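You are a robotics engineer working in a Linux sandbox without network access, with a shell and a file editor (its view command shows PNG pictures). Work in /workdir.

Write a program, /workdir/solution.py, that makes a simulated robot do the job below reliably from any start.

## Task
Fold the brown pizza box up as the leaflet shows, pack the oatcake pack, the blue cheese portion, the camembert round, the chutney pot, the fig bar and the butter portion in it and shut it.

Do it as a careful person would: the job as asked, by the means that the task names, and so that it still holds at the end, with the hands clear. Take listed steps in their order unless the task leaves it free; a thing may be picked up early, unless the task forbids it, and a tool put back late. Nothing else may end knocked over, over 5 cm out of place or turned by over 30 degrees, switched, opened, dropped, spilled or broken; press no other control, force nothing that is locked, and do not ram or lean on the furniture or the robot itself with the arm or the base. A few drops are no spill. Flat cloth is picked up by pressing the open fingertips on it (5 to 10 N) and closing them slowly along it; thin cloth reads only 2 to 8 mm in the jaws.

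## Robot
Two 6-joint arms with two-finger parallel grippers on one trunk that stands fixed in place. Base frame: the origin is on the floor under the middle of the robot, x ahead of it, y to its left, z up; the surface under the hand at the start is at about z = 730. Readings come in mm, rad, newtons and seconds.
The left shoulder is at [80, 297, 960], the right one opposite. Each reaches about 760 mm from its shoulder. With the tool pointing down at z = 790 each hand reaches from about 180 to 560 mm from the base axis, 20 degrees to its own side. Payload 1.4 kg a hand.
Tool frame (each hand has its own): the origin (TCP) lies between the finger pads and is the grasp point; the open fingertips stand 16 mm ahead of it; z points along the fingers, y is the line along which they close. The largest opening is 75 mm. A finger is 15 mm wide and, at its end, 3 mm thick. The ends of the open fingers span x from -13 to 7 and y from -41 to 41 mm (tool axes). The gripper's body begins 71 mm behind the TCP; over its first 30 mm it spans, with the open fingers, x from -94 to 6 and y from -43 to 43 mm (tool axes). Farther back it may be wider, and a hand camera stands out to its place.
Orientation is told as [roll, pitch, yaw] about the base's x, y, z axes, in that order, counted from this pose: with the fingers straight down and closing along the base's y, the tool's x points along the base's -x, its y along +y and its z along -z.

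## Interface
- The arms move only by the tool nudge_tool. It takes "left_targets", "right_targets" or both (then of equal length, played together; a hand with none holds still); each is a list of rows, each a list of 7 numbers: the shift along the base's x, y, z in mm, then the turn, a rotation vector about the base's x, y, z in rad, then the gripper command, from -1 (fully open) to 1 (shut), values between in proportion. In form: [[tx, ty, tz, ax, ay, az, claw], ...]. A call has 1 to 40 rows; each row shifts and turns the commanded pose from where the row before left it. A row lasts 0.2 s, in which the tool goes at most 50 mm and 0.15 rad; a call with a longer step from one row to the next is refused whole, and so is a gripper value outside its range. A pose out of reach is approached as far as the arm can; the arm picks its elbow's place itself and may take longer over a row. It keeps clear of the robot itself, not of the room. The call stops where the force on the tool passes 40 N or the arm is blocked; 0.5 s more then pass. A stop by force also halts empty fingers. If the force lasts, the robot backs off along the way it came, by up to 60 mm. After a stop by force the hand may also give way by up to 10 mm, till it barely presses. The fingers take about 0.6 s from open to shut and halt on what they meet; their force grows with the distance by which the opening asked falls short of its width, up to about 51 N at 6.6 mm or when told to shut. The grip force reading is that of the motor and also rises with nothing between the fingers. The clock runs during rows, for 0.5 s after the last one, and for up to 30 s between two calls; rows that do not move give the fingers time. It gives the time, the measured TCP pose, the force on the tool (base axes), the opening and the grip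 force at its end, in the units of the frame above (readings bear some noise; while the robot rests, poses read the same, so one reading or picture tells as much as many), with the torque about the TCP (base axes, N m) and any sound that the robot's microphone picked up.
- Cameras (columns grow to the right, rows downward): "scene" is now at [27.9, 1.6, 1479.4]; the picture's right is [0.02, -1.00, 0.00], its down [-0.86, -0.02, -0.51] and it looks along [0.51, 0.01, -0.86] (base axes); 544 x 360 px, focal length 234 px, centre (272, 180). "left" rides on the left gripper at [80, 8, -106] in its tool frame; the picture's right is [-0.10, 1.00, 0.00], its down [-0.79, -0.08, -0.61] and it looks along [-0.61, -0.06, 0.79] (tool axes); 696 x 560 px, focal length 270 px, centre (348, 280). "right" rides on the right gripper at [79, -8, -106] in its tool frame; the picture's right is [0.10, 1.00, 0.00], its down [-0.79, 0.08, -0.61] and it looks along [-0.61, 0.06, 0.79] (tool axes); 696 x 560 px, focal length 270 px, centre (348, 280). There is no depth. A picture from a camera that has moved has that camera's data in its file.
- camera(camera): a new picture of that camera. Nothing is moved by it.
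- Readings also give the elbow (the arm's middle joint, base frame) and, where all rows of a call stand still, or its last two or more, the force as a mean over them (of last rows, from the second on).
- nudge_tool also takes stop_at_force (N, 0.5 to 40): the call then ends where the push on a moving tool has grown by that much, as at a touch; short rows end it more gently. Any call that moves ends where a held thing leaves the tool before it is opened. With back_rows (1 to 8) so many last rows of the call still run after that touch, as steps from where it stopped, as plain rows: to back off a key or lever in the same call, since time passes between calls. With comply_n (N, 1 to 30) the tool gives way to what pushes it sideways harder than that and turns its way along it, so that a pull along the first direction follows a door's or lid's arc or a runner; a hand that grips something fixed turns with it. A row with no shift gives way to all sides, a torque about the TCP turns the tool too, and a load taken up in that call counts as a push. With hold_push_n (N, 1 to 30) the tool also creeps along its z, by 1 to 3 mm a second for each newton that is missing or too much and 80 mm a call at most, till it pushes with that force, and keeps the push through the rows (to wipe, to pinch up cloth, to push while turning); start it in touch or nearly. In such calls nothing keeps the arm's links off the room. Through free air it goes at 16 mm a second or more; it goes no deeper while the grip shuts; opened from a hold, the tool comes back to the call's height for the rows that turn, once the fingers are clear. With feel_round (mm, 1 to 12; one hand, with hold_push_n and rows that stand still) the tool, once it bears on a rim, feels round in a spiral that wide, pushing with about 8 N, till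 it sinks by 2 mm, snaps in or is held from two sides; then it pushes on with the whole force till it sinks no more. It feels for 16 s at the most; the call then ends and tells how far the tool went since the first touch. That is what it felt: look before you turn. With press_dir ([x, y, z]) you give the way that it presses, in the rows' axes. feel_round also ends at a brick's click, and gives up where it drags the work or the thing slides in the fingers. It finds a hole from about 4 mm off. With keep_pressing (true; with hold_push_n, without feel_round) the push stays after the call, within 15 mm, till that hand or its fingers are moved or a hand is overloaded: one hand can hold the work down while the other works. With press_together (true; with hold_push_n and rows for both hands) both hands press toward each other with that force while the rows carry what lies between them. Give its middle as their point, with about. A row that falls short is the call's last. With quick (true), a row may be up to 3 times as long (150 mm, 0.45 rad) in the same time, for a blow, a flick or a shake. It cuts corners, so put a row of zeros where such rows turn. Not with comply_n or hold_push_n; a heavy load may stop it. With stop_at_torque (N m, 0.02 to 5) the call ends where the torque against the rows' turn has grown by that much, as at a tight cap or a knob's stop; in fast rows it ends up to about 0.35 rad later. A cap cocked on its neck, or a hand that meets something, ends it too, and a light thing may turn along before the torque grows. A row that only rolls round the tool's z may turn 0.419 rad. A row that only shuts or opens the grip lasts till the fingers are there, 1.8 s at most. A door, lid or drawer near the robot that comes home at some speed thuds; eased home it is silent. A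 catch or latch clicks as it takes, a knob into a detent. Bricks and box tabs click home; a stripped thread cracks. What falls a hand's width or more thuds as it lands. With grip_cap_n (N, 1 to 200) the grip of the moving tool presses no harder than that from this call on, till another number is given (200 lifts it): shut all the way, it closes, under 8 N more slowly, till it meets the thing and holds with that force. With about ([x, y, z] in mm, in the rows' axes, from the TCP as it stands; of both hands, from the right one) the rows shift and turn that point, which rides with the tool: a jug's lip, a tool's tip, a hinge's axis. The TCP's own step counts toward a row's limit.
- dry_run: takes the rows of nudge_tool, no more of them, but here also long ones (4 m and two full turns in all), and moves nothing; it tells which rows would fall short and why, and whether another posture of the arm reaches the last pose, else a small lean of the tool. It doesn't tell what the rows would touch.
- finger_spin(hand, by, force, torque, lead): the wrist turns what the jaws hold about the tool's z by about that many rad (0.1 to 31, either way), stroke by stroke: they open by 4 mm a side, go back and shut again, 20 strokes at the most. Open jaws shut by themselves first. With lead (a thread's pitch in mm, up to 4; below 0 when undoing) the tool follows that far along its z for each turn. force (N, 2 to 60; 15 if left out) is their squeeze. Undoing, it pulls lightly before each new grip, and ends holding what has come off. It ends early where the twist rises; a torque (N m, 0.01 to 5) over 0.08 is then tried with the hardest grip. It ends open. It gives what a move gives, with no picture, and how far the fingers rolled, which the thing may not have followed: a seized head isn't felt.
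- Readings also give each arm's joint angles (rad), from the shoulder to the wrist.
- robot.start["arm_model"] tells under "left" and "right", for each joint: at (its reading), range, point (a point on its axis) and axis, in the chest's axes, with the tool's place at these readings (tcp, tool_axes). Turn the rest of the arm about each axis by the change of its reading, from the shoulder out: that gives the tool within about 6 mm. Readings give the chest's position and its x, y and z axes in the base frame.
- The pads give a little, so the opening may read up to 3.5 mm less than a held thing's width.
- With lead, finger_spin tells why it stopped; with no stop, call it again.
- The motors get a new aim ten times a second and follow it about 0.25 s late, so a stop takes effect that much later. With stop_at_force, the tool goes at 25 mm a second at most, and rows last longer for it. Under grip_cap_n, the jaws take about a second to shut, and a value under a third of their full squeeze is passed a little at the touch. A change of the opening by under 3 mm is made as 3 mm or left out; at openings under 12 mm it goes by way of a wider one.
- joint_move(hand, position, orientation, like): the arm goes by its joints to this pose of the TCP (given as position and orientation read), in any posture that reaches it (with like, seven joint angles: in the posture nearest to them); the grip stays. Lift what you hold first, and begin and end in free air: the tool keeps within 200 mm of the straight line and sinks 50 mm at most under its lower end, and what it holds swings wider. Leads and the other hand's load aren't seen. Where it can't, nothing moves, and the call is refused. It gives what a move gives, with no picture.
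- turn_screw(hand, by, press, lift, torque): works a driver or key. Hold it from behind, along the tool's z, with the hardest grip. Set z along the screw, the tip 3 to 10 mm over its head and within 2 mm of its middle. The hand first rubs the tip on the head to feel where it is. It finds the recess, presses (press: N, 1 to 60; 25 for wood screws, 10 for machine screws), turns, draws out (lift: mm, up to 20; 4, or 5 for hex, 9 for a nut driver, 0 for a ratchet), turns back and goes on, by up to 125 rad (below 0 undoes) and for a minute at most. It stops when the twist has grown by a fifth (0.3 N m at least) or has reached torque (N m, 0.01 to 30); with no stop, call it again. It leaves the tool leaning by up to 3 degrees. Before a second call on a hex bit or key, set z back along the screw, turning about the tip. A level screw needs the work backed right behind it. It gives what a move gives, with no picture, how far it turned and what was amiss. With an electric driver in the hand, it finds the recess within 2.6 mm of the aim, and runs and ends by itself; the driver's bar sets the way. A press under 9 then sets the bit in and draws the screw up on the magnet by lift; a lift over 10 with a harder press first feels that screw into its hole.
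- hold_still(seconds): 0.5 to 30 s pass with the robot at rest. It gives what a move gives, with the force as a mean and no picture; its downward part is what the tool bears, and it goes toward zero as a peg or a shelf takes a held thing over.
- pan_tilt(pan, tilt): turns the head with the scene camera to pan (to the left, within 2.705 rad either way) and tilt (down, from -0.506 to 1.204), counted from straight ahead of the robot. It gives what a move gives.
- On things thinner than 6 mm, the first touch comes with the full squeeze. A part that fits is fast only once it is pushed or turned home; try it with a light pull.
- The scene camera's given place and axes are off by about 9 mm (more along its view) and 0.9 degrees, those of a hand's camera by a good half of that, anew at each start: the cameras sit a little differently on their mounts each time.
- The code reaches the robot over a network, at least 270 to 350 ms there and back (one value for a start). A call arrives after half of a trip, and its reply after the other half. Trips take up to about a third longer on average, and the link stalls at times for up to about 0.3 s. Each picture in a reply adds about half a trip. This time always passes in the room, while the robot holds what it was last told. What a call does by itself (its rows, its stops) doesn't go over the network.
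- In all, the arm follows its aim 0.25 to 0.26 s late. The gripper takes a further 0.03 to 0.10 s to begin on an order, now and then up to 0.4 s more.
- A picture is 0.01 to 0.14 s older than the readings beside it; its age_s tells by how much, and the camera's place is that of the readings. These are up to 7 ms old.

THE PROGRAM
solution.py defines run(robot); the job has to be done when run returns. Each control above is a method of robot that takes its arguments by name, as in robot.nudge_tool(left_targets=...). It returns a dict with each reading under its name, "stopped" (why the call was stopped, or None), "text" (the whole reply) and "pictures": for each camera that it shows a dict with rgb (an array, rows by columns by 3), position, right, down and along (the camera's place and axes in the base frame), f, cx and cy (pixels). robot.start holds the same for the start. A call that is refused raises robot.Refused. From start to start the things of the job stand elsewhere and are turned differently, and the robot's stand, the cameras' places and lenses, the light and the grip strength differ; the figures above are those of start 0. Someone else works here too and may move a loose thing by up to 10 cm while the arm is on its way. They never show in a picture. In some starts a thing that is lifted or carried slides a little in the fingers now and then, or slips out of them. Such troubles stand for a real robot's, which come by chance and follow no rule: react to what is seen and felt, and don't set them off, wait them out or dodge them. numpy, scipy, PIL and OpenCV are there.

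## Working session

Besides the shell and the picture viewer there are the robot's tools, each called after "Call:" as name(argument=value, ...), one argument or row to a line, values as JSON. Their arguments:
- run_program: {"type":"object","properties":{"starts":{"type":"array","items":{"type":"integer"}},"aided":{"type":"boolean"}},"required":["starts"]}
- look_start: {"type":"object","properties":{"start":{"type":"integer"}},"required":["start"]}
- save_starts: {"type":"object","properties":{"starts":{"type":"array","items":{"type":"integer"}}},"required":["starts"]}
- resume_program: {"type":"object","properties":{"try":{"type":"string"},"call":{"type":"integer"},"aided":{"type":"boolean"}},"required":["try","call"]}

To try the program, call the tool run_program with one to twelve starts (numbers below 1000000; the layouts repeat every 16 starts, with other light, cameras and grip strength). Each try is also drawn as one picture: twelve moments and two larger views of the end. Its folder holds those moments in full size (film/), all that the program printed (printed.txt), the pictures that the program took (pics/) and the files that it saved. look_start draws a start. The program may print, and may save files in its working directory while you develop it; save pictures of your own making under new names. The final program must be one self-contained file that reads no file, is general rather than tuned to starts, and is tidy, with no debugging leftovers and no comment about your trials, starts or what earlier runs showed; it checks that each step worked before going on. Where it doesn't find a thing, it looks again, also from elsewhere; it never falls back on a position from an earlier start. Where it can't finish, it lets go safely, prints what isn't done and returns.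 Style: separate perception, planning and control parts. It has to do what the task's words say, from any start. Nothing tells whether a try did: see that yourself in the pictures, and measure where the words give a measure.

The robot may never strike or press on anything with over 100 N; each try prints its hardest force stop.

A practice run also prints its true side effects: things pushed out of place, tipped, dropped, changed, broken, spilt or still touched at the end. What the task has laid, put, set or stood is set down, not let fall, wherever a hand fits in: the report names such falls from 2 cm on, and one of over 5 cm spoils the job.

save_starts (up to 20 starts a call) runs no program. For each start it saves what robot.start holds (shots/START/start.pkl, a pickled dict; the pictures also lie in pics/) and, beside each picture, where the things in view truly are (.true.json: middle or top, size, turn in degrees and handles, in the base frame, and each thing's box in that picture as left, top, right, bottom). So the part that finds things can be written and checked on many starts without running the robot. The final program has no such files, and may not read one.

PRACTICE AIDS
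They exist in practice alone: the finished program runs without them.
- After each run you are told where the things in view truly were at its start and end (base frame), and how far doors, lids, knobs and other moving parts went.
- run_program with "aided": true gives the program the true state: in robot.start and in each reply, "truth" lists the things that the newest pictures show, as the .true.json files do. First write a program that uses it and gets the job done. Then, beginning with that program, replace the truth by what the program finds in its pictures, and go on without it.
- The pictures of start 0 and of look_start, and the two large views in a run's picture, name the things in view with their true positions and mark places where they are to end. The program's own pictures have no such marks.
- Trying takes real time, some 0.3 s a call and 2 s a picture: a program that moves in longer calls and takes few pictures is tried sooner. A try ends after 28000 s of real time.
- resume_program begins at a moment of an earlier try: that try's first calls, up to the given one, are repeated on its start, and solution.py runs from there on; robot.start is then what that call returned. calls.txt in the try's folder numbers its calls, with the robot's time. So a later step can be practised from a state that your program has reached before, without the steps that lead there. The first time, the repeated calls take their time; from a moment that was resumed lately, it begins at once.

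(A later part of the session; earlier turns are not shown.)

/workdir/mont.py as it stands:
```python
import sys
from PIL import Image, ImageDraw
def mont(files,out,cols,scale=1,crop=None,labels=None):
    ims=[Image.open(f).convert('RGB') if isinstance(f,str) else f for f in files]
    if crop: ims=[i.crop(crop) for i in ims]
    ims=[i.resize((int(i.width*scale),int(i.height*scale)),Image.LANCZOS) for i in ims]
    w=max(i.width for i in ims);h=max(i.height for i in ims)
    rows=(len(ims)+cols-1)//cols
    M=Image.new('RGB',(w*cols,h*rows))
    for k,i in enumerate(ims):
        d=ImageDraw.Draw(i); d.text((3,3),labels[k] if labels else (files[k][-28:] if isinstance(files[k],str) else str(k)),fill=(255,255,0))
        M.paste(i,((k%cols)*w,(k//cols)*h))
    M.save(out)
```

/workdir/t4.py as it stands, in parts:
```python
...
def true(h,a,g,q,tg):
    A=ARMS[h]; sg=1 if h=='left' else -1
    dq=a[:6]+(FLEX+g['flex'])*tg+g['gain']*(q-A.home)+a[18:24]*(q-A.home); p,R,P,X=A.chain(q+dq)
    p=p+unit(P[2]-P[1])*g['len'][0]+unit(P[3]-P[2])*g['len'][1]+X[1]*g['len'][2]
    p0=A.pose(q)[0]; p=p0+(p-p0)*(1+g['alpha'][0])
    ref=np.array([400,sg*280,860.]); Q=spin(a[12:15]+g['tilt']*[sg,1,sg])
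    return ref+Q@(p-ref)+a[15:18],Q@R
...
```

```bash
cd /workdir; cat ctl2.py prim.py; cat e33.py
```

```text
FRIC=np.array([0.0048,0.017,0.012,0.013,0.012,0.010])
KP=np.array([80,80,80,10,10,10.])
FLEX=np.radians([.2,.03,.11,.4,.32,.3])
d=np.radians
np.set_printoptions(precision=1,suppress=True,linewidth=170)
def grav(A,q):
    p,R,P,X=A.chain(q); M=[((P[1]+P[2])/2,1.4,2),((P[2]+P[3])/2,1.0,3),((P[3]+P[4])/2,.45,4),(P[5],.4,5),(p+R@[-30,0,-80],.75,6)]
    return np.array([sum(-9.81*m*((c-P[j])[1]*X[j][0]-(c-P[j])[0]*X[j][1]) for c,m,k in M if k>j)/1000 for j in range(6)])
def toolR(z,y):
    z=np.array(z,float); z/=np.linalg.norm(z); y=np.array(y,float); y-=z*(y@z); y/=np.linalg.norm(y)
    return np.c_[np.cross(y,z),y,z]
def tipoff(side,w): return np.array([0,side*w/2,16.])
class Hand:
    def __init__(s,st,name):
        s.name=name; s.arm=Arm(st,name); s.off=np.zeros(6); s.tau=np.zeros(6); s.read(st)
        s.cp,s.cR=s.arm.fk(s.qm); s.cp,s.cR=np.array(st[name+'_position']),ori(st[name+'_orientation']); s.cq=s.qm.copy(); s.goal=s.q.copy(); s.lead=np.zeros(6); s.u=s.qm.copy()
        s.w=75.; s.sq=0.; s.f=np.zeros(3); s.load=0.; s.side=0; s.m=np.zeros(3); s.robot_stop=False
    def setoff(s,off): s.goal=s.goal+off-s.off; s.off=np.array(off)
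    def read(s,r):
        h=s.name; s.qm,_=s.arm.ik(np.array(r[h+'_position']),ori(r[h+'_orientation']),np.array(r[h+'_joint angles'])[IDX])
        s.q=s.qm+s.off+FLEX*(grav(s.arm,s.qm)-s.tau); s.p,s.R=s.arm.fk(s.q)
        s.width=r[h+'_gripper_width']; s.force=np.array(r[h+'_ft_force']); s.mom=np.array(r[h+'_moment']); s.grip=r[h+'_gripper_force']
    def felt(s):
        p,R,P,A=s.arm.chain(s.q); J=np.cross(A,p+R@tipoff(s.side,s.width)-P)/1000; w=1/(FRIC*KP)
        return np.linalg.lstsq(J*w[:,None],KP*(s.cq-s.qm-s.lead*.5)*w,rcond=None)[0]
    def tip(s): return s.p+s.R@tipoff(s.side,s.width)
    def resync(s,r):
        s.tau=np.zeros(6); s.read(r); s.cp,s.cR=np.array(r[s.name+'_position']),ori(r[s.name+'_orientation']); s.cq=s.qm.copy(); s.u=s.qm.copy(); s.goal=s.q.copy(); s.lead=np.zeros(6); s.f=np.zeros(3); s.m=np.zeros(3)
    def claw(s): return float(np.clip(1-2*(s.w-s.sq)/75.,-1,1))
    def row(s,q,k=1):
        s.goal=q.copy(); p,R,P,A=s.arm.chain(q); s.tau=np.cross(A,p+R@tipoff(s.load,s.w)-P)@s.f/1000+A@s.m
        u=q-s.off-FLEX*grav(s.arm,q)+s.tau*(FLEX+1/KP)
        s.lead=np.clip(s.lead+4*(u-s.u),-FRIC*k,FRIC*k); s.u=u
        s.cq=np.clip(u+s.lead,s.arm.rng[:,0]+0.01,s.arm.rng[:,1]-0.01); p,R=s.arm.fk(s.cq)
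        step=np.r_[p-s.cp,Rot.from_matrix(R@s.cR.T).as_rotvec()]; s.cp,s.cR=p,R
        n=int(max(np.linalg.norm(step[:3])/49,np.linalg.norm(step[3:])/.148))+1
        return [[*map(float,step/n),s.claw()]]*n
    def to(s,p,R,w=None,f=(0,0,0),side=0,load=None,sq=0.,speed=120.,turn=.55,m=(0,0,0)):
        w0,f0,l0,s0,m0=s.w,s.f,s.load,s.sq,s.m; w=w0 if w is None else w; f=np.array(f,float); m=np.array(m,float); load=side if load is None else load; s.side=side
        p0,Ra=s.arm.fk(s.goal); p0=p0+Ra@tipoff(side,w0); rv=Rot.from_matrix(R@Ra.T).as_rotvec(); p=np.array(p,float); rows=[]
        n=int(max(np.linalg.norm(p-p0)/(speed*.2),np.linalg.norm(rv)/(turn*.2),np.linalg.norm(f-f0)/4,abs(w-w0)/(speed*.2)))+1
        for k in np.arange(1,n+1)/n:
            s.w,s.f,s.load,s.sq,s.m=w0+(w-w0)*k,f0+(f-f0)*k,l0+(load-l0)*k,sq,m0+(m-m0)*k; Rk=Rot.from_rotvec(rv*k).as_matrix()@Ra
            q,e=s.arm.ik(p0+(p-p0)*k-Rk@tipoff(side,s.w),Rk,s.goal); rows+=s.row(q)
        if e>1: print('IK short',s.name,p,round(e,1))
        return rows
    def still(s,n): return [[0.]*6+[s.claw()]]*n
STATE=('cp','cR','cq','goal','lead','u','w','sq','f','load','side','m','tau','off')
def bad(k):
    assert 'out of reach' not in k
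class Ctl:
    def __init__(s,robot,resume=None):
        s.states={}; s.robot=robot; st=robot.start; s.H={h:Hand(st,h) for h in('left','right')}; s.L=s.H['left']; s.Rt=s.H['right']; s.last=st; s.n=0; s.log=[]; s.moves=[]; s.fake=type(robot).__name__=='Fake'; s.T={}; s.note(st)
        import atexit; atexit.register(s.save)
        if resume and not s.fake:
            import glob; D=glob.glob(f'/workdir/runs/{resume[0]}*')[0]; s.n=resume[1]; s.states={k:v for k,v in pickle.load(open(D+'/states.pkl','rb')).items() if k<=s.n}
            for h,H in s.H.items(): H.__dict__.update(s.states[max(s.states)][h]); H.read(st)
    def note(s,r):
        s.new=set()
        for t in r.get('truth') or []: s.T[t['name'].replace('brown pizza ','')]=t; s.new.add(t['name'].replace('brown pizza ',''))
    def send(s,right=None,left=None,**kw):
        rows={h:v for h,v in(('right',right),('left',left)) if v}; n=max(len(v) for v in rows.values())
        for h in rows: rows[h]=rows[h]+s.H[h].still(n-len(rows[h]))
        for k in range(0,n,40):
            r=s.robot.nudge_tool(**{h+'_targets':v[k:k+40] for h,v in rows.items()},**kw); s.n+=1; s.take(r)
            if r['stopped']:
                print('STOP',r['stopped'][:170])
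                for h in rows: s.H[h].resync(r); s.H[h].robot_stop=True
                break
        s.moves.append({h:(H.cq.copy(),H.qm.copy(),H.force,H.mom,H.f,H.lead.copy()) for h,H in s.H.items()})
        s.states[s.n]={h:{k:getattr(H,k) for k in STATE} for h,H in s.H.items()}
        return r
    def sync(s,H):
        H.robot_stop=False
        if s.fake: return
        p,R=H.cp,H.cR; r=s.robot.joint_move(hand=H.name,position=list(map(float,p)),orientation=list(map(float,rpy(R)))); s.n+=1; s.take(r)
    def wait(s,t): s.take(s.robot.hold_still(seconds=t)); s.n+=1
    def take(s,r):
        s.last=r; s.note(r)
        for l in r.get('text','').split('\n'):
            if any(k in l.lower() for k in('sound','click','heard','thud')): print('SOUND',s.n,l[:100])
        for H in s.H.values(): H.read(r)
        for k,v in r.items():
            if k not in ('stopped','text','time_s','chest position','chest axes','head pan, tilt','truth','pictures') and not k.startswith(('left_','right_')) and 'joints allow' not in k and not k.startswith('stop'):
                print('EXTRA',s.n,k,str(v)[:150]); bad(k)
    def pic(s,cam='right'):
        r=s.robot.camera(camera=cam); s.n+=1; P=dict(r['pictures'][cam]); P['cam']=cam; P['truth']=r.get('truth'); P['n']=s.n; s.note(r)
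        P['hands']={h:(H.qm.copy(),H.tau.copy(),H.width) for h,H in s.H.items()}; s.log.append(P); P['rgb']=np.array(P['rgb']); return P
    def say(s,tag='',h='right'):
        H=s.H[h]; g,Rg=H.arm.fk(H.goal); t=H.p+H.R@tipoff(H.side,H.width); f=lambda v:' '.join(f'{x:.0f}' for x in v)
        ang=' '.join(f"{n[4:].replace('right ','n').replace('left ','f').replace('front','F').replace('back','B').replace(' ','')}={t['now']:.0f}" for n,t in s.T.items() if n in s.new and 'now' in t and s.changed(n,t['now'])); b=s.T['box']
        print(s.n,tag,f"tip({f((t-s.c)@s.B)}) e({f((t-g-Rg@tipoff(H.side,H.w))@s.B)}) r({f(np.degrees(Rot.from_matrix(H.R@Rg.T).as_rotvec())@s.B)}) f({f(H.felt()@s.B*10)}) w{H.width:.0f} g{H.grip:.0f} | {ang} [{f(b['centre'][:2])} {b['yaw']%360-180:.0f} t{b['tilt']}]")
    def changed(s,n,a):
        S=s.__dict__.setdefault('shown',{})
        if abs(S.get(n,0)-a)>1.4: S[n]=a; return True
    def save(s):
        for n in('states','log','moves'): pickle.dump(getattr(s,n),open(n+'.pkl','wb'))
    def frame(s,c,yaw): s.B=Rot.from_euler('z',np.radians(yaw)).as_matrix(); s.c=np.array([c[0],c[1],730.])
    def reframe(s):
        if s.fake and hasattr(s,'c'): return
        b=s.T['box']; s.frame(b['centre'],b['yaw']+180.)
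    def W(s,*p): return s.c+s.B@np.array(p,float)
def drag(C,goal,at=(0,-60)):
    R=ori(d([0,0,0])); W=C.W; H=C.Rt; p=W(*at,3)
    C.send(H.to(p+[0,0,50],R,75,speed=200)); C.send(H.to(p+[0,0,5],R,speed=80)+H.to(p,R,f=[0,0,-8]))
    for k in range(4):
        C.reframe(); e=np.r_[goal-C.c[:2],0]
        if np.linalg.norm(e)<4: break
        p=p+e; C.send(H.to(p,R,f=3.5*e/np.linalg.norm(e)+[0,0,-8],speed=60))
        if C.fake: C.c=C.c+e
    C.send(H.to(p,R)+H.to(p+[0,0,60],R)); C.reframe(); C.say('dragged')
OFF3={'right':d([1.29,-0.25,0.22,-2.35,1.88,0.6]),'left':d([0.34,2.02,-3.61,2.23,2.49,-2.04])}
def pinch(C,H,c,e,L,th0,th1,name,a=None,N=18,S=12,phmax=35,pull=0,cam='right',sgn=1,verbose=True):
    """c: crease point on the card's top (base frame), e: outward unit vector"""
    e=np.array(e,float); up=np.array([0,0,1.])
    def RR(t): return toolR(e*np.sin(d(t))-up*np.cos(d(t)),-sgn*e)
    def wv(th,ph): return a*np.cos(d(ph))+L*np.cos(d(th-ph))+3*np.sin(d(th-ph)),-a*np.sin(d(ph))+L*np.sin(d(th-ph))-3*np.cos(d(th-ph))
    if a is None: a=min(69-L*np.cos(d(th0))-3*np.sin(d(th0)),40)
    p=c-a*e; F=-N*up-pull*e; ph=-3 if th0<20 else 0
    C.send(H.to(p+up*(20+L*np.sin(d(th0))),RR(ph),75,side=sgn)+H.to(p+up*5,RR(ph),side=sgn,speed=60))
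    C.send(H.to(p,RR(ph),f=-N*up,side=sgn,load=sgn*(.4 if th0<20 else 1))); w,v0=wv(th0,ph)
    C.send(H.to(p,RR(ph),w-1,f=F,side=sgn,load=sgn*(.6 if th0<20 else 1),sq=8)+H.still(2),grip_cap_n=S); C.pic(cam); C.say(f'{name} closed',H.name)
    a=H.width-(w-a)+1; p=c-a*e; v0=max(v0,0); rows=[]; T=np.linspace(th0,th1,int((th1-th0)/(2.5 if th0<5 else 5))+1)[1:]
    for k,th in enumerate(T):
        P=np.linspace(-3,phmax,200); P=P[P>=ph-.01]; ph=P[np.argmin(abs(wv(th,P)[1]-(v0 if th0>5 else wv(th0,-3)[1])))]
        rows+=H.to(p,RR(ph),max(wv(th,ph)[0],0),f=F,side=sgn,sq=15)
        if k==len(T)//2 or k==len(T)-1: C.send(rows+H.still(1)); rows=[]; C.pic(cam); C.say(f'{name} th{th:.0f} ph{ph:.0f} w{H.w:.0f} a{a:.0f}',H.name)
    r=max(0.6*(th1-12),th0); ph2=min(ph,max(r-35,0) if r>20 else ph)
    C.send(H.to(p,RR(ph2),min(wv(r,ph2)[0]+10,75),f=-8*up,side=sgn,speed=60),grip_cap_n=200)
    C.send(H.to(p+up*5,RR(ph2),side=sgn)+H.to(p+up*60,RR(0),side=sgn)); C.pic(cam); C.say(f'{name} up',H.name)
def corner(C,H,c,e,L,th0,phs,name,N=14,S=25,cam='right',sgn=1,hold=0,ph0=-3,shut=False):
    e=np.array(e,float); up=np.array([0,0,1.]); ax=np.cross(e,up)
    def RR(t): return toolR(e*np.sin(d(t))-up*np.cos(d(t)),-sgn*e)
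    p=c-3*e; F=-N*up; ph=ph0; w=min(L*np.cos(d(th0-ph))+20,75)
    C.send(H.to(p+up*(20+L*np.sin(d(th0))),RR(ph),w,side=sgn)+H.to(p+up*5,RR(ph),side=sgn,speed=60)+H.to(p,RR(ph),f=F,side=sgn))
    C.send(H.to(p,RR(ph),w-15,f=F,side=sgn,sq=15)+H.still(2),grip_cap_n=S); C.pic(cam); C.say(f'{name} closed',H.name); p=c-e
    for ph in phs:
        if shut: C.send(H.to(p,H.arm.fk(H.goal)[1],H.width,f=F,side=sgn,sq=75,m=H.m)+H.still(5),grip_cap_n=200); C.pic(cam); C.say(f'{name} shut',H.name)
        C.send(H.to(p,RR(ph),H.width,f=F,side=sgn,sq=75 if shut else 15,m=ax*.7,turn=.35)); C.pic(cam); C.say(f'{name} ph{ph}',H.name)
    for k in range(hold): C.wait(15); C.pic(cam); C.say('held',H.name)
    p=c-4*e; C.send(H.to(p,RR(max(ph-45,0)),H.width,f=-8*up,side=sgn,sq=5)+H.to(p,RR(max(ph-45,0)),65,f=-8*up,side=sgn),grip_cap_n=200)
    C.send(H.to(p+up*5,RR(0),side=sgn)+H.to(p+up*60,RR(0),side=sgn)); C.pic(cam); C.say(f'{name} up',H.name)
UP=np.array([0,0,1.])
def ang(C,n,k=0): return k if C.fake else min(((len(m),t['now']) for m,t in C.T.items() if 'now' in t and all(w in m.split() for w in n.split())),default=(0,0))[1]
def rot(ax,deg): return Rot.from_rotvec(np.array(ax,float)/np.linalg.norm(ax)*d(deg)).as_matrix()
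class Crease:
    def __init__(s,c,e,L,sgn,lean=0): s.c,s.e,s.L,s.sgn,s.lean=c,np.array(e,float),L,sgn,lean
    def R(s,ph): return toolR(s.e*np.sin(d(ph))-UP*np.cos(d(ph)),-s.sgn*s.e)@rot([0,1,0],-s.lean)
    def wv(s,a,th,ph):
        x,z=a+s.L*np.cos(d(th))+1.5*np.sin(d(th)),s.L*np.sin(d(th))-1.5*np.cos(d(th))-1.5
        return x*np.cos(d(ph))+z*np.sin(d(ph)),-x*np.sin(d(ph))+z*np.cos(d(ph))
def snd(C,H,rows,**kw): return C.send(**{H.name:rows},**kw)
def can(H,p,R,g=0,w=0): return H.arm.solve(p-R@tipoff(g,w),R)[1]<.1
def pin(C,H,p,az,ph,g=1,N=14,w=50):
    e=rot(UP,az)@C.B[:,0]
    for ph in range(ph,70,3):
        R=toolR(e*np.sin(d(ph))-UP*np.cos(d(ph)),-g*e)
        if can(H,p+e*8,R,g,w) and can(H,p+UP*50,R,g,w): break
    snd(C,H,H.to(p+UP*50,R,w,side=g,speed=200,turn=.7)+H.still(2)+H.to(p+UP*3,R,side=g,speed=80)+H.still(1)+H.to(p,R,f=-N*UP,side=g))
def unpin(C,H,up=70):
    p,R=H.arm.fk(H.goal); g=H.side; p=p+R@tipoff(g,H.w); snd(C,H,H.to(p+UP*3,R,side=g)+H.to(p+UP*up,R,side=g))
def brace(H,f):
    p,R=H.arm.fk(H.goal); return H.to(p+R@tipoff(H.side,H.w),R,f=f,side=H.side)
def settle(C,H,tol=2.5):
    for k in range(2):
        g,Rg=H.arm.fk(H.goal); e=H.p+H.R@tipoff(0,0)-g-Rg@tipoff(0,0)
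        if np.linalg.norm(e[:2])<tol or C.fake: break
        H.lead=H.lead+H.goal-H.q; snd(C,H,H.row(H.goal,1.8)+H.still(1))
def land(C,H,K,a,ph,N,load,w=75,up=20):
    p=K.c-a*K.e; g=K.sgn
    snd(C,H,H.to(p+UP*max(65,H.p[2]-760),K.R(ph),w,side=g,speed=200,turn=.7)+H.still(1)+H.to(p+UP*up,K.R(ph),side=g,speed=80)+H.still(1)); settle(C,H)
    snd(C,H,H.to(p+UP*2,K.R(ph),side=g,speed=35)+H.still(1)+H.to(p,K.R(ph),f=-N*UP,side=g,load=g*load)); return p
def leave(C,H,K,p,ph,w,name):
    g=K.sgn
    snd(C,H,H.to(p,K.R(ph),H.width,f=-6*UP,side=g,sq=2)+H.to(p,K.R(ph),w,f=-6*UP,side=g),grip_cap_n=200)
    snd(C,H,H.to(p+UP*5,K.R(ph),side=g)+H.to(p+UP*65,K.R(0),side=g))
    if H.robot_stop: C.sync(H)
    C.pic(); C.say(name+' up'); C.reframe()
def lift(C,H,K,name,a=18,N=20,S=14,top=20):
    g=K.sgn; p=land(C,H,K,a,-4,N,.2); F=-N*UP-3*K.e
    snd(C,H,H.to(p,K.R(-4),K.L+a-2,f=F,side=g,load=.3*g,sq=8)+H.still(2),grip_cap_n=S); w=H.width
    snd(C,H,H.to(p,K.R(8),w,f=F,side=g,sq=25,turn=.14)+H.to(p,K.R(top),w,f=F,side=g,sq=25,turn=.25)); C.pic(); C.say(name+' rolled')
    leave(C,H,K,p,top-12,75,name)
def topmost(H,K,top):
    while not can(H,K.c+4*K.e,K.R(top+2),K.sgn,45): top-=2
    return top
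def stick(C,H,K,th0,name,top=52,a=8,S=11):
    g=K.sgn; e=K.e; ax=np.cross(e,UP); N=19; w=K.wv(a,th0,-3)[0]; top=topmost(H,K,top)
    land(C,H,K,a,-3,N,.6 if th0<15 else 1,min(w+18,75)); p=K.c-(a-3)*e
    snd(C,H,H.to(p,K.R(-3),w,f=-N*UP-2*e,side=g,sq=10)+H.still(3),grip_cap_n=S); C.say(name+' closed')
    snd(C,H,H.to(p,K.R(top*.4),H.width,f=-18*UP-e,side=g,sq=25,m=.25*ax,turn=.3),grip_cap_n=S+3)
    if not H.robot_stop: snd(C,H,H.to(p,K.R(top),H.width,f=-15*UP,side=g,sq=25,m=.4*ax,turn=.25),grip_cap_n=S+6)
    C.pic(); C.say(name+f' roll {top}')
    leave(C,H,K,K.c-4*e,top-22,68,name)
def clamp(C,H,K,th0,name,top=50,hold=10,ph=-14):
    g=K.sgn; e=K.e; ax=np.cross(e,UP); pull=np.zeros(3)
    pose=lambda t,s,y=0:(K.c-1.5*UP+pull*np.clip(t/(top-12),0,1)+s*(UP*np.cos(d(t))-e*np.sin(d(t)))+y*(e*np.cos(d(t))+UP*np.sin(d(t))),K.R(t))
    ph=max(ph,th0-92)
    while not all(can(H,*pose(ph-2,s,20)) for s in(10,60)): ph+=2
    dl=d(90+ph-th0); yB=max(K.L*np.sin(dl),0)+18; yA=-8 if th0<60 else -18; s0=max(yB*np.tan(d(-ph))+1,4); s=min(max(K.L*(1-np.cos(dl))+s0-3,10),K.L-20)
    if th0>60: s0=s=K.L-26
    p,R=pose(ph,s0,(yA+yB)/2)
    while not can(H,*pose(top+2,s)):
        if e[0]<-.5 and K.c[0]+pull[0]>245: pull[0]-=5
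        else: top-=1
    snd(C,H,H.to(p+UP*60,R,yB-yA,speed=200,turn=.7)+H.still(1)+H.to(p+UP*40,R,speed=60)+H.still(1)); settle(C,H)
    snd(C,H,H.to(p,R,speed=40)+H.to(p,R,f=-2*UP)+H.still(1)); C.say(name+f' ph{ph} s{s:.0f} pull{pull[0]}')
    snd(C,H,H.to(*pose(ph,s),3,sq=75,f=-5*UP,m=.4*ax,speed=70)+H.still(5),grip_cap_n=200); C.pic(); C.say(name+' shut'); rows=[]; ok=1.2<H.width<12 or C.fake
    if ok:
        for t in np.linspace(ph,top,12)[1:]: rows+=H.to(*pose(t,s),sq=75,f=-6*UP,m=.7*ax)
        snd(C,H,rows+H.still(3)); C.pic(); C.say(name+f' top {top}'); C.wait(hold); rows=[]
        for t in np.linspace(top,-3,10)[1:]: rows+=H.to(*pose(t,s),sq=75,f=-3*UP)
        ph=-3
    p,R=pose(ph,s); snd(C,H,rows+H.to(p,R,40 if ok else 70)+H.still(1)+H.to(p+UP*55,R)); C.pic(); C.say(name+' up'); C.reframe(); return ok
def fold3(C,K,n,name,**kw):
    th=0
    for k in range(6):
        if th<7: lift(C,C.Rt,K(),name+' lift',top=24)
        elif th<23: stick(C,C.Rt,K(),th,name+' stick')
        elif clamp(C,C.Rt,K(),th,name+' clamp',**kw) or C.fake: break
        th=ang(C,n,[10,28][min(k,1)])
def side(C,sx,n): fold3(C,lambda:Crease(C.W(94*sx,0,3),sx*C.B[:,0],49,sx),n,'nf'[sx>0],top=58)
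def ear(C,H,sx,sy,lean,name,top=150,r=42,u=22):
    X,Y=C.B[:,0],C.B[:,1]
    def pose(th):
        e=rot(ax,sx*sy*th)@(sy*Y); return c+r*e,toolR(-ax,np.cross(-ax,sx*e))
    for lean in range(lean,-10,-2):
        ax=UP*np.cos(d(lean))+sx*X*np.sin(d(lean)); c=C.W(94*sx,95.5*sy,1.5)+ax*u
        if all(can(H,pose(t)[0]+UP*z,pose(t)[1]) for t,z in((0,50),(45,10),(85,50))): break
    print('lean',lean)
    p,R=pose(0)
    snd(C,H,H.to(p+UP*45,R,45,speed=200,turn=.7)+H.still(2)+H.to(p,R,speed=70)+H.to(p,R,3,sq=10)+H.still(3),grip_cap_n=18); C.say(name+' closed'); rows=[]
    for th in np.linspace(0,top,26)[1:]: rows+=H.to(*pose(th),sq=10,m=ax*sx*sy*.15)
    snd(C,H,rows+H.still(10)); C.pic(); C.say(name+' top'); rows=[]
    for th in np.linspace(top,85,12)[1:]: rows+=H.to(*pose(th),sq=10)
    p,R=pose(85); snd(C,H,rows+H.still(1)+H.to(p,R,28)+H.still(2)+H.to(p+UP*45,R),grip_cap_n=200); C.pic(); C.say(name+' up'); C.reframe()
def ears(C):
    H,L=C.Rt,C.L
    for sx,at,az,order in((-1,(70,185),-100,(1,-1)),(1,(-20,185),-90,(-1,1))):
        if sx<0: snd(C,H,H.to(C.W(-20,-60,110),ori(d([0,0,0])),speed=200))
        pin(C,L,C.W(*at,3),az,46)
        for sy in order: ear(C,H,sx,sy,8 if sx<0 else 4,'ear'+'nf'[sx>0]+'BF'[sy>0])
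        unpin(C,L,40)
def frontR(C,ph,lean):
    X,Y=C.B[:,0],C.B[:,1]; z=(Y*np.sin(d(ph))-UP*np.cos(d(ph)))*np.cos(d(lean))+X*np.sin(d(lean)); return toolR(z,Y*np.cos(d(ph))+UP*np.sin(d(ph)))
def track(C,H,p,R,w,name,side=0,add=(0,0,0),cap=9,speed=60,**kw):
    f=H.felt()+add; f[:2]*=min(1,cap/max(np.linalg.norm(f[:2]),1e-6)); f[2]=np.clip(f[2],-18,8)
    snd(C,H,H.to(p,R,w,f=f,side=side,speed=speed,**kw))
    if name: C.pic(); C.say(name,H.name)
def front_prep(C):
    H,L=C.Rt,C.L; C.send(left=L.to(C.W(0,310,130),frontR(C,-40,10),0,speed=200)); K=lambda:Crease(C.W(-25,151.5,3),C.B[:,1],50,-1)
    C.send(H.to(C.W(-25,140,100),K().R(0),75,speed=200,turn=.7))
    for k in range(4):
        th=ang(C,'inner wall',[0,12,25,25][k])+ang(C,'wall top',0)
        if th<7: lift(C,H,K(),'F lift',a=14,top=36)
        elif th<16: stick(C,H,K(),th,'F stick',top=46,a=7)
        else: break
def front_pin(C):
    H=C.Rt; K=Crease(C.W(-94,-45,3),-C.B[:,0],49,-1,22); R=K.R(1); p=K.c+UP*20
    C.send(H.to(C.W(-60,40,120),K.R(0),50,speed=200,turn=.7)+H.to(p+UP*60+4*K.e,R,speed=200)+H.still(2)+H.to(p+4*K.e,R,speed=80))
    C.send(H.to(p,R,3,sq=75)+H.still(4)+H.to(p,R,sq=75,f=-13*UP,m=.2*np.cross(K.e,UP)),grip_cap_n=200); C.pic(); C.say('pinned'); C.reframe()
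def front_sweep(C,x0=-5,n0=0):
    H,L=C.Rt,C.L; X,Y=C.B[:,0],C.B[:,1]; P=lambda y,z:C.W(x0,y,z); lean=6
    while not all(can(L,P(y,z),frontR(C,ph,lean-3),-1,42) for y,z,ph in((75,30,0),(72,55,-8))): lean+=2
    R=lambda ph,l=lean:frontR(C,ph,l)
    if not n0: C.send(left=L.to(P(217,45),R(-40,8),0,side=-1,speed=150)+L.still(2)+L.to(P(211,6),R(-40,8),side=-1,speed=60)+L.to(P(187,6),R(-40,8),side=-1,speed=50))
    for n,(y,z,ph,l,w,fy,fz) in enumerate(((174,50,-40,10,0,-3,0),(139,80,-36,14,0,-2,-.5),(103,86,-26,18,0,-1.6,-2),(77,76,-16,lean,56,-.7,-4),(64,58,-8,lean,56,0,-6),(67,37,-2,lean,54,1,-6),(78,26,0,lean,34,3,-4))):
        if n<n0: continue
        C.send(left=L.to(P(y,z),R(ph,l),w,f=fy*Y+fz*UP,side=-1,speed=60))
        if n>3: C.pic(); C.say(f's{n}','left')
    C.send(left=L.to(P(76,7),R(0),40,f=2*Y-4*UP,side=-1,speed=40)+L.to(P(96,6),R(0),8,f=-1*Y-3*UP,sq=75,speed=40)+L.still(6),grip_cap_n=200); C.pic(); C.say('shut','left')
    for k in range(3):
        C.send(left=L.to(P(96,10),R(0),30)+L.still(1)+L.to(P(96,36),R(0),speed=60)+L.to(P(96,36),R(0),9,sq=75)+L.still(8),grip_cap_n=5)
        r=C.send(left=L.to(P(96,24),R(0),9,f=-14*UP,sq=75,speed=40)+L.still(4),grip_cap_n=5); C.pic(); C.say('push','left')
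        if 'click' in r.get('heard','') or C.fake: break
    C.send(left=L.to(P(96,14),R(0),sq=75)+L.to(P(96,20),R(0),36)+L.still(2)+L.to(P(96,90),R(0)),grip_cap_n=200)
def letgo(C,H,w=40,up=60):
    p,R=H.arm.fk(H.goal); p=p+R@tipoff(0,0); snd(C,H,H.to(p,R,sq=75)+H.to(p,R,w)+H.still(1)+H.to(p+UP*up,R),grip_cap_n=200)
def hold_front(C,N=10):
    L=C.L; lean=6; p=C.W(-5,96,26)
    while not all(can(L,p+UP*z,frontR(C,-2,lean-3)) for z in(0,60)): lean+=2
    R=frontR(C,-2,lean); C.send(left=L.to(p+UP*60,R,45,speed=200)+L.still(2)+L.to(p,R,speed=70)+L.to(p,R,9,sq=20)+L.still(3)+L.to(p,R,sq=20,f=-N*UP),grip_cap_n=20)
def U(t): return np.array([0,-np.cos(d(t)),np.sin(d(t))])
def lidpt(C,al,la,X,s,h): return C.W(*(np.array([X,-99.2,1.5])+49*U(al)+s*U(al+la)+h*U(al+la+90)))
def raise_lid(C):
    H=C.Rt; X,Y=C.B[:,0],C.B[:,1]; R=lambda l:toolR(Y*np.sin(d(l))-UP*np.cos(d(l)),-X); P=lambda al,la:lidpt(C,al,la,-92,152,20)
    C.send(H.to(P(0,0)+UP*60,R(10),40,speed=200,turn=.7)+H.still(2)+H.to(P(0,0),R(10),speed=60)+H.to(P(0,0),R(10),3,sq=20)+H.still(4),grip_cap_n=16); C.pic(); C.say('wing held')
    for T in(np.linspace(0,45,8)[1:],np.linspace(45,100,9)[1:]):
        rows=[]
        for t in T: rows+=H.to(P(t*.9,t*.1),R(10-t*.3),sq=20)
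        C.send(rows+H.still(2)); C.pic(); C.say(f'raised {t}')
    C.wait(4); rows=[]
    for t in np.linspace(100,50,8)[1:]: rows+=H.to(P(t*.9,t*.1),R(10-t*.3),sq=20)
    p=P(45,5); C.send(rows+H.to(p,R(-5),26)+H.still(2)+H.to(p+U(140)*60,R(-5)),grip_cap_n=200); C.pic(); C.say('lid left')
def shut(C,x0=-10):
    H,L=C.Rt,C.L; X,Y=C.B[:,0],C.B[:,1]; R=lambda ph:frontR(C,ph,20); pl,Rl=L.arm.fk(L.goal); pl=pl+Rl@tipoff(0,0)
    C.send(left=L.to(pl,Rl,sq=75,f=-10*UP)+L.still(3),grip_cap_n=200)
    C.send(H.to(C.W(-60,-260,260),R(10),0,speed=200,turn=.7)+H.to(C.W(-40,-350,200),R(40),speed=200,turn=.7)+H.to(C.W(x0-10,-330,110),R(62),speed=150))
    C.send(H.to(C.W(x0,-200,108),R(62))+H.to(C.W(x0,-120,98),R(58),f=3*Y-UP),left=L.still(6)+L.to(pl,Rl,sq=75,f=-10*UP-2*Y,m=.3*X)); C.pic(); C.say('up'); C.reframe()
    P=lambda la,s:lidpt(C,90,la,x0,s,-4)
    for la,s,ph,fy,fz in((20,48,52,4.5,3),(38,48,45,3,6)):
        C.send(H.to(P(la,s),R(ph),f=fy*Y-fz*UP,speed=40)+H.still(1)); C.pic(); C.say(f'la{la}'); C.reframe()
    RL=frontR(C,-55,15); Q=lambda y,z:C.W(0,y,z)
    C.send(left=L.to(pl,Rl,sq=75)+L.to(pl+Y*6,Rl,28)+L.still(1)+L.to(Q(106,60),Rl)+L.to(Q(135,62),RL,0)+L.to(Q(112,42),RL,speed=60)+L.to(Q(102,42),RL,speed=30)); C.pic('left'); C.say('left ready','left'); C.reframe()
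    for la,s,ph,fy,fz in((52,48,38,3,8),(64,50,32,2.5,9),(74,52,27,2,10)):
        C.send(H.to(P(la,s),R(ph),f=fy*Y-fz*UP,speed=40)+H.still(1)); C.pic(); C.say(f'la{la}'); C.reframe()
    if ang(C,'lid',70)<55: return
    C.send(H.to(P(78,54),R(25),f=2*Y-12*UP)+H.still(2)); C.pic('left'); C.say('landed'); C.reframe()
    C.send(left=L.to(Q(118,50),RL)+L.to(Q(116,64),RL,speed=60)+L.still(2)); C.pic('left'); C.say('left ready','left')
    for fl in(3,6,9):
        C.send(H.to(P(78,54),R(25),f=(fl*.7)*Y-13*UP),left=L.to(Q(96-fl,62),RL,f=-fl*Y,speed=30)+L.still(3)); C.pic('left'); C.say('tuck','left')
        if ang(C,'lid',70)>81: break
    C.send(left=L.to(Q(100,64),RL)+L.to(Q(170,90),RL),right=H.to(P(84,54),R(22),f=-14*UP)); C.pic('left'); C.say('in'); C.reframe()
    C.send(H.to(P(90,54),R(20),f=-18*UP)+H.still(10)); C.pic('left'); C.say('pressed'); C.wait(15)
    C.send(H.to(P(90,54),R(20))+H.to(P(90,54)+UP*90,R(10),speed=60)); C.pic('left'); C.pic(); C.say('off'); C.wait(20); C.pic('left'); C.pic(); C.say('end')
def reach(H,p,R,w=0):
    r=p-H.arm.pt[0]; ax=np.cross(r,UP)
    for t in [0]+[s*k for k in range(4,60,4) for s in(1,-1)]:
        if can(H,p,rot(ax,t)@R) and (t==0 or can(H,p,rot(ax,t+3*np.sign(t))@R)): return rot(ax,t+3*np.sign(t))@R
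    print('no reach',p); return R
def radial(H,p): r=p-H.arm.pt[0]; return ori([0,0,np.arctan2(r[1],r[0])])
def look(C,H,p,R):
    snd(C,H,H.to(p,reach(H,p,R),75,speed=220,turn=.7)+H.still(2)); C.pic(H.name)
def run(robot):
    C=Ctl(robot); H,L=C.Rt,C.L; C.reframe(); W=C.W
    C.send(H.to(np.array([250,-580,980.]),ori(d([0,0,-50])),speed=220,turn=.7),left=L.to(np.array([300,400,980.]),ori(d([0,0,20])),speed=220))
    C.take(robot.pan_tilt(pan=-.3,tilt=1.05)); C.n+=1; C.pic('scene')
    look(C,H,np.array([380,-270,1000.]),ori(d([0,0,0]))); C.reframe()
    look(C,H,W(-20,-150,130),ori(d([0,0,70]))); look(C,H,W(-20,-60,110),ori(d([0,0,-30])))
    look(C,L,np.array([370,130,960.]),ori(d([0,0,-20]))); C.pic('scene')
    c0=C.c.copy(); y0=np.degrees(np.arctan2(C.B[1,0],C.B[0,0])); goal=np.array([max(c0[0]-75,420),min(-185,c0[1]-15),730])
    at=lambda k,v:c0+(goal-c0)*k+rot(UP,y0*(1-k))@v
    a,b=np.array([-10,125,3.]),np.array([30,-190,3.])
    Rl=lambda k:reach(L,at(k,a),radial(L,at(k,a))); Rr=lambda k:reach(H,at(k,b),radial(H,at(k,b)))
    C.send(H.to(at(0,b)+UP*60,reach(H,at(0,b)+UP*60,radial(H,at(0,b))),20,speed=200,turn=.7),left=L.to(at(0,a)+UP*70,reach(L,at(0,a)+UP*70,Rl(0)),20,speed=200,turn=.7))
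    C.send(H.to(at(0,b)+UP*5,Rr(0),speed=60)+H.to(at(0,b),Rr(0),f=-10*UP),left=L.to(at(0,a)+UP*5,Rl(0),speed=60)+L.to(at(0,a),Rl(0),f=-7*UP))
    n=16; r1=[];r2=[]; u=lambda v:v/np.linalg.norm(v)
    S=lambda A,B,k:Rot.from_rotvec(Rot.from_matrix(B@A.T).as_rotvec()*k).as_matrix()@A
    A0,A1,B0,B1=Rl(0),Rl(1),Rr(0),Rr(1)
    for k in np.arange(1,n+1)/n:
        r1+=H.to(at(k,b),S(B0,B1,k),f=-10*UP+min(1,k*5)*4*u(at(k,b)-at(k-.05,b)),speed=300); r2+=L.to(at(k,a),S(A0,A1,k),f=-7*UP+min(1,k*5)*2.8*u(at(k,a)-at(k-.05,a)),speed=300)
    C.send(r1+H.still(2),left=r2+L.still(2)); C.send(H.to(at(1,b),B1)+H.to(at(1,b)+UP*70,B1),left=L.to(at(1,a),A1)+L.to(at(1,a)+UP*70,reach(L,at(1,a)+UP*70,A1)))
    C.pic(); C.reframe(); print('from',c0,y0,'goal',goal); C.say('dragged')
    C.send(left=L.to(np.array([350,200,930.]),ori(d([0,0,-20])),speed=220))
    X,Y=C.B[:,0],C.B[:,1]
    for p,R in(((0,-20,80),ori(d([0,0,0]))),((70,-20,70),rot(-Y,35)@ori(d([0,0,85]))),((-70,-20,70),rot(Y,25)@ori(d([0,0,85]))),((-10,-250,70),rot(-X,30)@ori(d([0,0,0]))),((-20,-250,80),ori(d([0,0,-85]))),((-25,120,70),rot(X,30)@ori(d([0,0,0])))): look(C,H,W(*p),R)
    C.send(H.to(np.array([300,-480,900.]),ori(d([0,0,-30])),speed=220,turn=.7))
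    for p,R in(((0,150,110),ori(d([0,0,-50]))),((-10,100,70),frontR(C,0,22)),((0,180,70),frontR(C,-40,10)),((-30,120,70),ori(d([0,0,-110])))): look(C,L,W(*p),R)
    t=(np.array(C.T['camembert round']['centre'])+C.T['chutney pot']['centre'])/2; look(C,L,t+[-20,0,130],radial(L,t)); look(C,L,t+[-20,40,60],radial(L,t))
```

```bash
cd /workdir; cat t1.py; cat fake.py; cat mk.sh; cat show.py; for f in e27 e28 e31 e32; do echo "## $f"; cat $f.py; done
```

```text
import pickle,glob,sys,time
exec(open('src/a_geom.py').read()+open('src/b_see.py').read())
from PIL import Image
from mont import mont
np.set_printoptions(precision=1,suppress=True,linewidth=200)
FLEX=rad([.2,.03,.11,.4,.32,.3])
st=pickle.load(open('shots/3/start.pkl','rb')); ARMS={h:Arm(st,h) for h in('left','right')}
def shot(P,B):
    h=P['cam']; o='left' if h=='right' else 'right'; q,tau,w=P['hands'][h]; qo,_,wo=P['hands'][o]; A=ARMS[h]
    return Shot(P,h,A,q,q+FLEX*(A.gravity(q)-tau),w,B.true_arm(o)[0].spheres(qo+B.true_arm(o)[1],wo))
def draw(s,B,sc=1):
    cam=B.camera(s)[0]; e=Edges(cam,B.place,B.angles).trace(s,8); w=e.support(2.)[0][:,8]
    im=cv2.resize((s.rgb*(.6+.4*s.clear[...,None])).astype('u1'),None,fx=sc,fy=sc,interpolation=cv2.INTER_CUBIC)
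    for p,v,c in zip(e.pixels,w,e.clear[:,8]):
        if abs(p).max()<2000: cv2.circle(im,tuple(int(x) for x in ((p+.5)*sc-.5)*16),int(16*1.3),(0,255,0) if v>.3 else (255,0,0) if c else (0,0,255),-1,cv2.LINE_AA,4)
    return Image.fromarray(im).rotate(180)
def tips(s,B):
    cam,(p,R),_=B.camera(s); out=[]
    for g in(-1,1):
        uv=cam.project(p+R@np.array([7,g*(s.width/2+1.5),16.]))[0]; u,v=uv.astype(int); w=s.grey[v-22:v+22,u-16:u+17]
        top=np.median(w[:6]); low=np.percentile(w[-8:],10); dark=(w<(top+low)/2); rows=np.where(dark.sum(1)>=3)[0]
        r=rows.min() if len(rows) else 0; out.append(np.array([np.where(dark[r:r+3])[1].mean()+u-16,r+v-22])-uv)
    return np.array(out)
def tiperr(s,B): return tips(s,B).ravel()
def tbox(P):
    for t in P['truth']:
        if t['name']=='brown pizza box': return np.r_[t['centre'][:2],(t['yaw'])%360-180]
    return np.full(3,np.nan)
if __name__=='__main__':
  ims=[]
  for r in sorted(glob.glob('runs/051*'+(sys.argv[1] if len(sys.argv)>1 else ''))):
    L=pickle.load(open(r+'/log.pkl','rb')); B=Belief(ARMS); print(r)
    for i,P in enumerate(L):
        if P['cam']=='scene': continue
        s=shot(P,B); t=time.time(); before=B.place.copy()
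        if i==1: f=B.find(s,np.arange(330,640,8.),np.arange(-400,0,8.),np.arange(-45,30,3.)); B.score=0
        elif i==6:
            B.reset(B.PLACE,tbox(L[7])+[8,-8,2],(15,15,4)); f=B.track(s)
        else: f=B.track(s)
        if len(sys.argv)>1: ims.append(draw(s,B))
        if len(sys.argv)>1 or i in(1,3,4,12,18) or f<.7: print(i,P['cam'][0],f'{f:.2f} {B.score:.0f} {time.time()-t:.1f}s',B.place-tbox(P),deg(B.mean[B.ARM[P['cam']]][:6]),B.mean[B.ARM[P['cam']]][21:],'tip',tiperr(s,B))
  if ims: mont(ims,'v/m.png',5,.56)
"""ideal kinematic stand-in for the robot: catches crashes and unreachable poses"""
import sys,runpy,os,numpy as np
from kin import *
from lay import truth
class Fake:
    class Refused(Exception): pass
    def __init__(s,i):
        s.start=start(i); s.T=list(truth(i).values()); s.start['truth']=s.T; s.r={k:v for k,v in s.start.items() if k!='pictures'}
        s.A={h:Arm(s.start,h) for h in('left','right')}; s.p={h:np.array(s.r[h+'_position']) for h in s.A}; s.R={h:ori(s.r[h+'_orientation']) for h in s.A}; s.q={h:np.array(s.r[h+'_joint angles'])[IDX] for h in s.A}; s.t=0; s.n=0; s.said=0
    def nudge_tool(s,left_targets=None,right_targets=None,**kw):
        s.n+=1
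        for h,rows in(('left',left_targets),('right',right_targets)):
            if rows is None: continue
            assert 1<=len(rows)<=40
            for r in rows:
                if np.linalg.norm(r[:3])>50 or np.linalg.norm(r[3:6])>.15 or abs(r[6])>1: print('REFUSED',s.n,h,np.round(r,2))
                s.p[h]=s.p[h]+r[:3]; s.R[h]=Rot.from_rotvec(r[3:6]).as_matrix()@s.R[h]; s.q[h],e=s.A[h].ik(s.p[h],s.R[h],s.q[h])
                S=spheres(s.A[h],s.q[h])[12:]; g=(np.hypot(np.maximum(S[:,0]-135,0),np.maximum(abs(S[:,2]-845)-45,0))-S[:,3]).min()
                if g<15 and s.said!=s.n: print('PLATE',s.n,h,round(g)); s.said=s.n
            n=len(rows); s.r[h+'_position']=list(s.p[h]); s.r[h+'_orientation']=list(rpy(s.R[h])); s.r[h+'_joint angles']=list(np.insert(s.q[h],2,0)); s.r[h+'_gripper_width']=(1-rows[-1][6])*37.5
        g=gap(*[spheres(s.A[h],s.q[h],s.r[h+'_gripper_width']) for h in s.A])
        if g<15: print('ARMGAP',s.n,round(g))
        s.t+=n*.2+.8; s.r['time_s']=s.t
        return dict(s.r,stopped=None,pictures={})
    def hold_still(s,seconds): s.n+=1; return dict(s.r,stopped=None,pictures={})
    def pan_tilt(s,**k): s.n+=1; return dict(s.r,stopped=None,pictures=s.start['pictures'])
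    def camera(s,camera): s.n+=1; return dict(pictures=s.start['pictures'],truth=s.T)
if __name__=='__main__':
    os.makedirs('/tmp/fake',exist_ok=True); os.chdir('/tmp/fake'); F=Fake(int(sys.argv[1])); runpy.run_path('/workdir/solution.py')['run'](F); print('END',F.n,F.t)
#!/bin/bash
(cat kin.py; sed '/^def pinch/,$d' ctl2.py; cat prim.py $1.py) > solution.py; python3 fake.py ${2:-3} 2>&1 | grep -E 'IK short|REFUSED|PLATE|ARMGAP|Error|Traceback|File|END' | head -${3:-12}
import sys,glob,pickle
from mont import *
run=glob.glob(f'/workdir/runs/{sys.argv[1]}*')[0]; L=pickle.load(open(run+'/log.pkl','rb'))
if len(sys.argv)<3: print([(P['n'],P['cam'][0]) for P in L]); sys.exit()
a=sys.argv[2]
sel=L if a=='all' else [P for P in L if P['cam']==a] if a[0].isalpha() else [P for P in L if int(a.split('-')[0])<=P['n']<=int(a.split('-')[1])] if '-' in a else [P for v in a.split(',') for P in L if P['n']==int(v)]
sc=float(sys.argv[3]) if len(sys.argv)>3 else .6
crop=eval(sys.argv[4]) if len(sys.argv)>4 else None
ims=[Image.fromarray(P['rgb']).rotate(0 if P['cam']=='scene' else 180) for P in sel]
w=(crop[2]-crop[0] if crop else max(i.width for i in ims))*sc
mont(ims,'/workdir/v/m.png',min(len(ims),int(1700//w)),sc,crop=crop,labels=[f"{P['n']} {P['cam']}" for P in sel])
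## e27
def run(robot):
    C=Ctl(robot); H=C.Rt; H.setoff(OFF3['right']); C.L.setoff(OFF3['left']); C.reframe(); W=C.W
    drag(C,np.array([420,-185.]),at=(0,-70))
    side(C,-1,'right side')
    C.send(H.to(W(60,-20,110),ori(d([0,0,80])),speed=200))
    side(C,1,'left side')
    ears(C)
## e28
def run(robot):
    C=Ctl(robot,('037',50)); H=C.Rt
    if C.fake:
        H.setoff(OFF3['right']); C.L.setoff(OFF3['left']); C.frame((400,-187),0)
    C.reframe()
    clamp(C,H,Crease(C.W(94,0,3),C.B[:,0],49,1),31,'f clamp',top=58)
    ears(C); front_prep(C); front_pin(C); front_sweep(C)
## e31
def run(robot):
    C=Ctl(robot,('046',149)); H=C.Rt; L=C.L
    if C.fake:
        H.setoff(OFF3['right']); L.setoff(OFF3['left']); C.frame((389,-214),-1); front_pin(C)
    C.pic(); C.reframe(); letgo(C,H); C.pic(); C.say('let go'); C.send(left=L.to(C.W(30,330,150),frontR(C,-20,10),speed=200))
    C.send(H.to(C.W(0,0,110),ori(d([0,0,0])),speed=200)); drag(C,np.array([412,-135.]),at=(0,0)); C.pic(); C.say('check')
    if ang(C,'front wall',90)<85: return
    C.send(H.to(C.W(0,-300,110),ori(d([0,0,0])),speed=200)); C.pic()
    fold3(C,lambda:Crease(C.W(-25,-336.5,3),-C.B[:,1],41.5,1),'flap','flap',top=52,hold=10)
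    C.send(H.to(C.W(-60,-257,110),ori(d([0,0,60])),speed=200))
    for sx,n in((-1,'right'),(1,'left')):
        fold3(C,lambda:Crease(C.W(89.6*sx,-257,3),sx*C.B[:,0],41.4,sx),n+' wing',n[0]+'wing',top=58)
        C.send(H.to(C.W(0,-257,110),ori(d([0,0,80])),speed=200))
## e32
def run(robot):
    C=Ctl(robot,('049',306)); H=C.Rt; L=C.L
    if C.fake:
        H.setoff(OFF3['right']); L.setoff(OFF3['left']); C.frame((414,-126),-5); hold_front(C)
    C.pic(); C.reframe(); shut(C)
```

```bash
cd /workdir; ls runs | tail -14; python3 show.py 051_start17; cat lay.py; ls shots/3 shots/3/pics; python3 - <<'E'
import json,glob
f=sorted(glob.glob('/workdir/shots/3/**/*scene*.true.json',recursive=True))[0]
for t in json.load(open(f)) if isinstance(json.load(open(f)),list) else json.load(open(f))['things']: print(t)
E
```

```text
045_start3
046_start3
047_start3
048_start3
049_start3
050_start3
051_start17
051_start18
051_start22
051_start25
051_start26
051_start27
051_start28
051_start31
[(3, 's'), (5, 'r'), (7, 'r'), (9, 'r'), (11, 'l'), (12, 's'), (17, 'r'), (20, 'r'), (22, 'r'), (24, 'r'), (26, 'r'), (28, 'r'), (30, 'r'), (33, 'l'), (35, 'l'), (37, 'l'), (39, 'l'), (41, 'l'), (43, 'l')]
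import json,glob,numpy as np
def truth(i):
    T={}
    for c in('left','right','scene'):
        J=json.load(open(f'/workdir/shots/{i}/pics/000_{c}.true.json'))
        for t in (J if isinstance(J,list) else J['things']): T[t['name']]=t
    return T
if __name__=='__main__':
  np.set_printoptions(precision=0,suppress=True,linewidth=200)
  for i in range(16):
    T=truth(i); b=T['brown pizza box']; a=np.radians(b['yaw']+180); B=np.array([[np.cos(a),-np.sin(a)],[np.sin(a),np.cos(a)]]); c=np.array(b['centre'][:2])
    t=T['steel tray']; g=np.radians(t['yaw']); G=np.array([[np.cos(g),-np.sin(g)],[np.sin(g),np.cos(g)]])
    K=(np.array([[80,135],[-80,135],[-80,-135],[80,-135]])@G.T+t['centre'][:2]-c)@B
    Lb=(np.array([60,300])-c)@B; Rb=(np.array([60,-300])-c)@B
    print(i,c,(b['yaw']+360)%360-180,'L',Lb,int(np.linalg.norm(Lb)),'R',Rb,int(np.linalg.norm(Rb)),'tray minY',int(K[:,1].min()),'at X',int(K[K[:,1].argmin(),0]),'ctr',K.mean(0),'yaw',round((t['yaw']-b['yaw'])%180), [n for n in T if 'pizza' not in n and n.split()[0] not in('oatcake','blue','camembert','chutney','fig','butter','steel')])
shots/3:
pics
start.pkl

shots/3/pics:
000_left.json
000_left.png
000_left.true.json
000_right.json
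000_right.png
000_right.true.json
000_scene.json
000_scene.png
000_scene.true.json
{'name': 'brown pizza box', 'centre': [419.0, -136.0, 731.0], 'size': [188.0, 198.0, 3.0], 'yaw': -179.0, 'tilt': 0, 'foot_top_z': [730.0, 733.0], 'box': [262, 145, 337, 208]}
{'name': 'oatcake pack', 'centre': [337.0, 185.0, 743.0], 'size': [44.0, 54.0, 18.0], 'yaw': -85.0, 'tilt': 0, 'foot_top_z': [734.0, 752.0], 'box': [183, 201, 202, 223]}
{'name': 'brown pizza box inside', 'top': [419.0, -138.0, 733.0], 'size': [161.0, 161.0], 'yaw': -179.0}
{'name': 'blue cheese portion', 'centre': [343.0, 109.0, 742.0], 'size': [40.0, 52.0, 17.0], 'yaw': -85.0, 'tilt': 0, 'foot_top_z': [734.0, 751.0], 'box': [211, 196, 227, 217]}
{'name': 'camembert round', 'centre': [422.0, 192.0, 743.0], 'size': [44.0, 44.0, 18.0], 'yaw': -85.0, 'tilt': 0, 'foot_top_z': [734.0, 752.0], 'box': [182, 178, 198, 194]}
{'name': 'chutney pot', 'centre': [428.0, 117.0, 743.0], 'size': [42.0, 42.0, 18.0], 'yaw': -85.0, 'tilt': 0, 'foot_top_z': [734.0, 752.0], 'box': [208, 173, 223, 188]}
{'name': 'fig bar', 'centre': [506.0, 200.0, 742.0], 'size': [30.0, 55.0, 17.0], 'yaw': -85.0, 'tilt': 0, 'foot_top_z': [734.0, 751.0]}
{'name': 'butter portion', 'centre': [513.0, 124.0, 742.0], 'size': [34.0, 42.0, 16.0], 'yaw': -85.0, 'tilt': 0, 'foot_top_z': [734.0, 750.0], 'box': [205, 151, 218, 166]}
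{'name': 'brown pizza box right front ear', 'centre': [297.0, -14.0, 731.0], 'handles': [[301.0, 8.0, 731.0]], 'moves': 'turns', 'axis': [1.0, 0.03, 0.0], 'pivot': [297.0, -44.0, 731.0], 'now': -0.0, 'shut_open': [90.0, 0.0], 'box': [252, 208, 275, 225]}
{'name': 'brown pizza box right side', 'centre': [300.0, -139.0, 731.0], 'moves': 'turns', 'axis': [-0.03, 1.0, 0.0], 'pivot': [325.0, -139.0, 731.0], 'now': 0.0, 'shut_open': [90.0, 0.0], 'box': [272, 197, 341, 223]}
{'name': 'brown pizza box front wall', 'centre': [415.0, -12.0, 731.0], 'moves': 'turns', 'axis': [1.0, 0.03, 0.0], 'pivot': [416.0, -37.0, 731.0], 'now': -0.0, 'shut_open': [90.0, 0.0], 'box': [246, 154, 271, 211]}
{'name': 'brown pizza box wall top', 'centre': [415.0, 15.0, 731.0], 'moves': 'turns', 'axis': [1.0, 0.03, 0.0], 'pivot': [415.0, 12.0, 731.0], 'now': -0.0, 'shut_open': [90.0, 0.0], 'box': [245, 157, 254, 210]}
{'name': 'brown pizza box inner wall', 'centre': [414.0, 43.0, 731.0], 'handles': [[414.0, 59.0, 731.0]], 'moves': 'turns', 'axis': [1.0, 0.03, 0.0], 'pivot': [415.0, 19.0, 731.0], 'now': 0.0, 'shut_open': [90.0, 0.0], 'box': [230, 157, 252, 211]}
{'name': 'brown pizza box right back ear', 'centre': [303.0, -262.0, 731.0], 'handles': [[308.0, -283.0, 731.0]], 'moves': 'turns', 'axis': [-1.0, -0.03, 0.0], 'pivot': [302.0, -235.0, 731.0], 'now': 0.0, 'shut_open': [90.0, 0.0], 'box': [336, 195, 358, 211]}
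{'name': 'steel tray', 'centre': [425.0, 154.0, 736.0], 'size': [160.0, 270.0, 12.0], 'yaw': -85.0, 'tilt': 0, 'foot_top_z': [730.0, 742.0], 'box': [174, 144, 236, 232]}
{'name': 'brown pizza box left front ear', 'centre': [534.0, -8.0, 731.0], 'handles': [[523.0, 14.0, 731.0]], 'moves': 'turns', 'axis': [1.0, 0.03, 0.0], 'pivot': [535.0, -37.0, 731.0], 'now': -0.0, 'shut_open': [90.0, 0.0], 'box': [243, 142, 262, 156]}
```

```bash
cd /workdir; python3 - <<'E'
import pickle,glob
from mont import *
ims=[]
for r in sorted(glob.glob('runs/051*'))[:4]:
    L=pickle.load(open(r+'/log.pkl','rb'))
    for i in (0,1,4): ims.append(Image.fromarray(L[i]['rgb']).rotate(0 if L[i]['cam']=='scene' else 180).resize((560,420)))
mont(ims,'v/m.png',3,.9)
E
```

```text
(no output)
```

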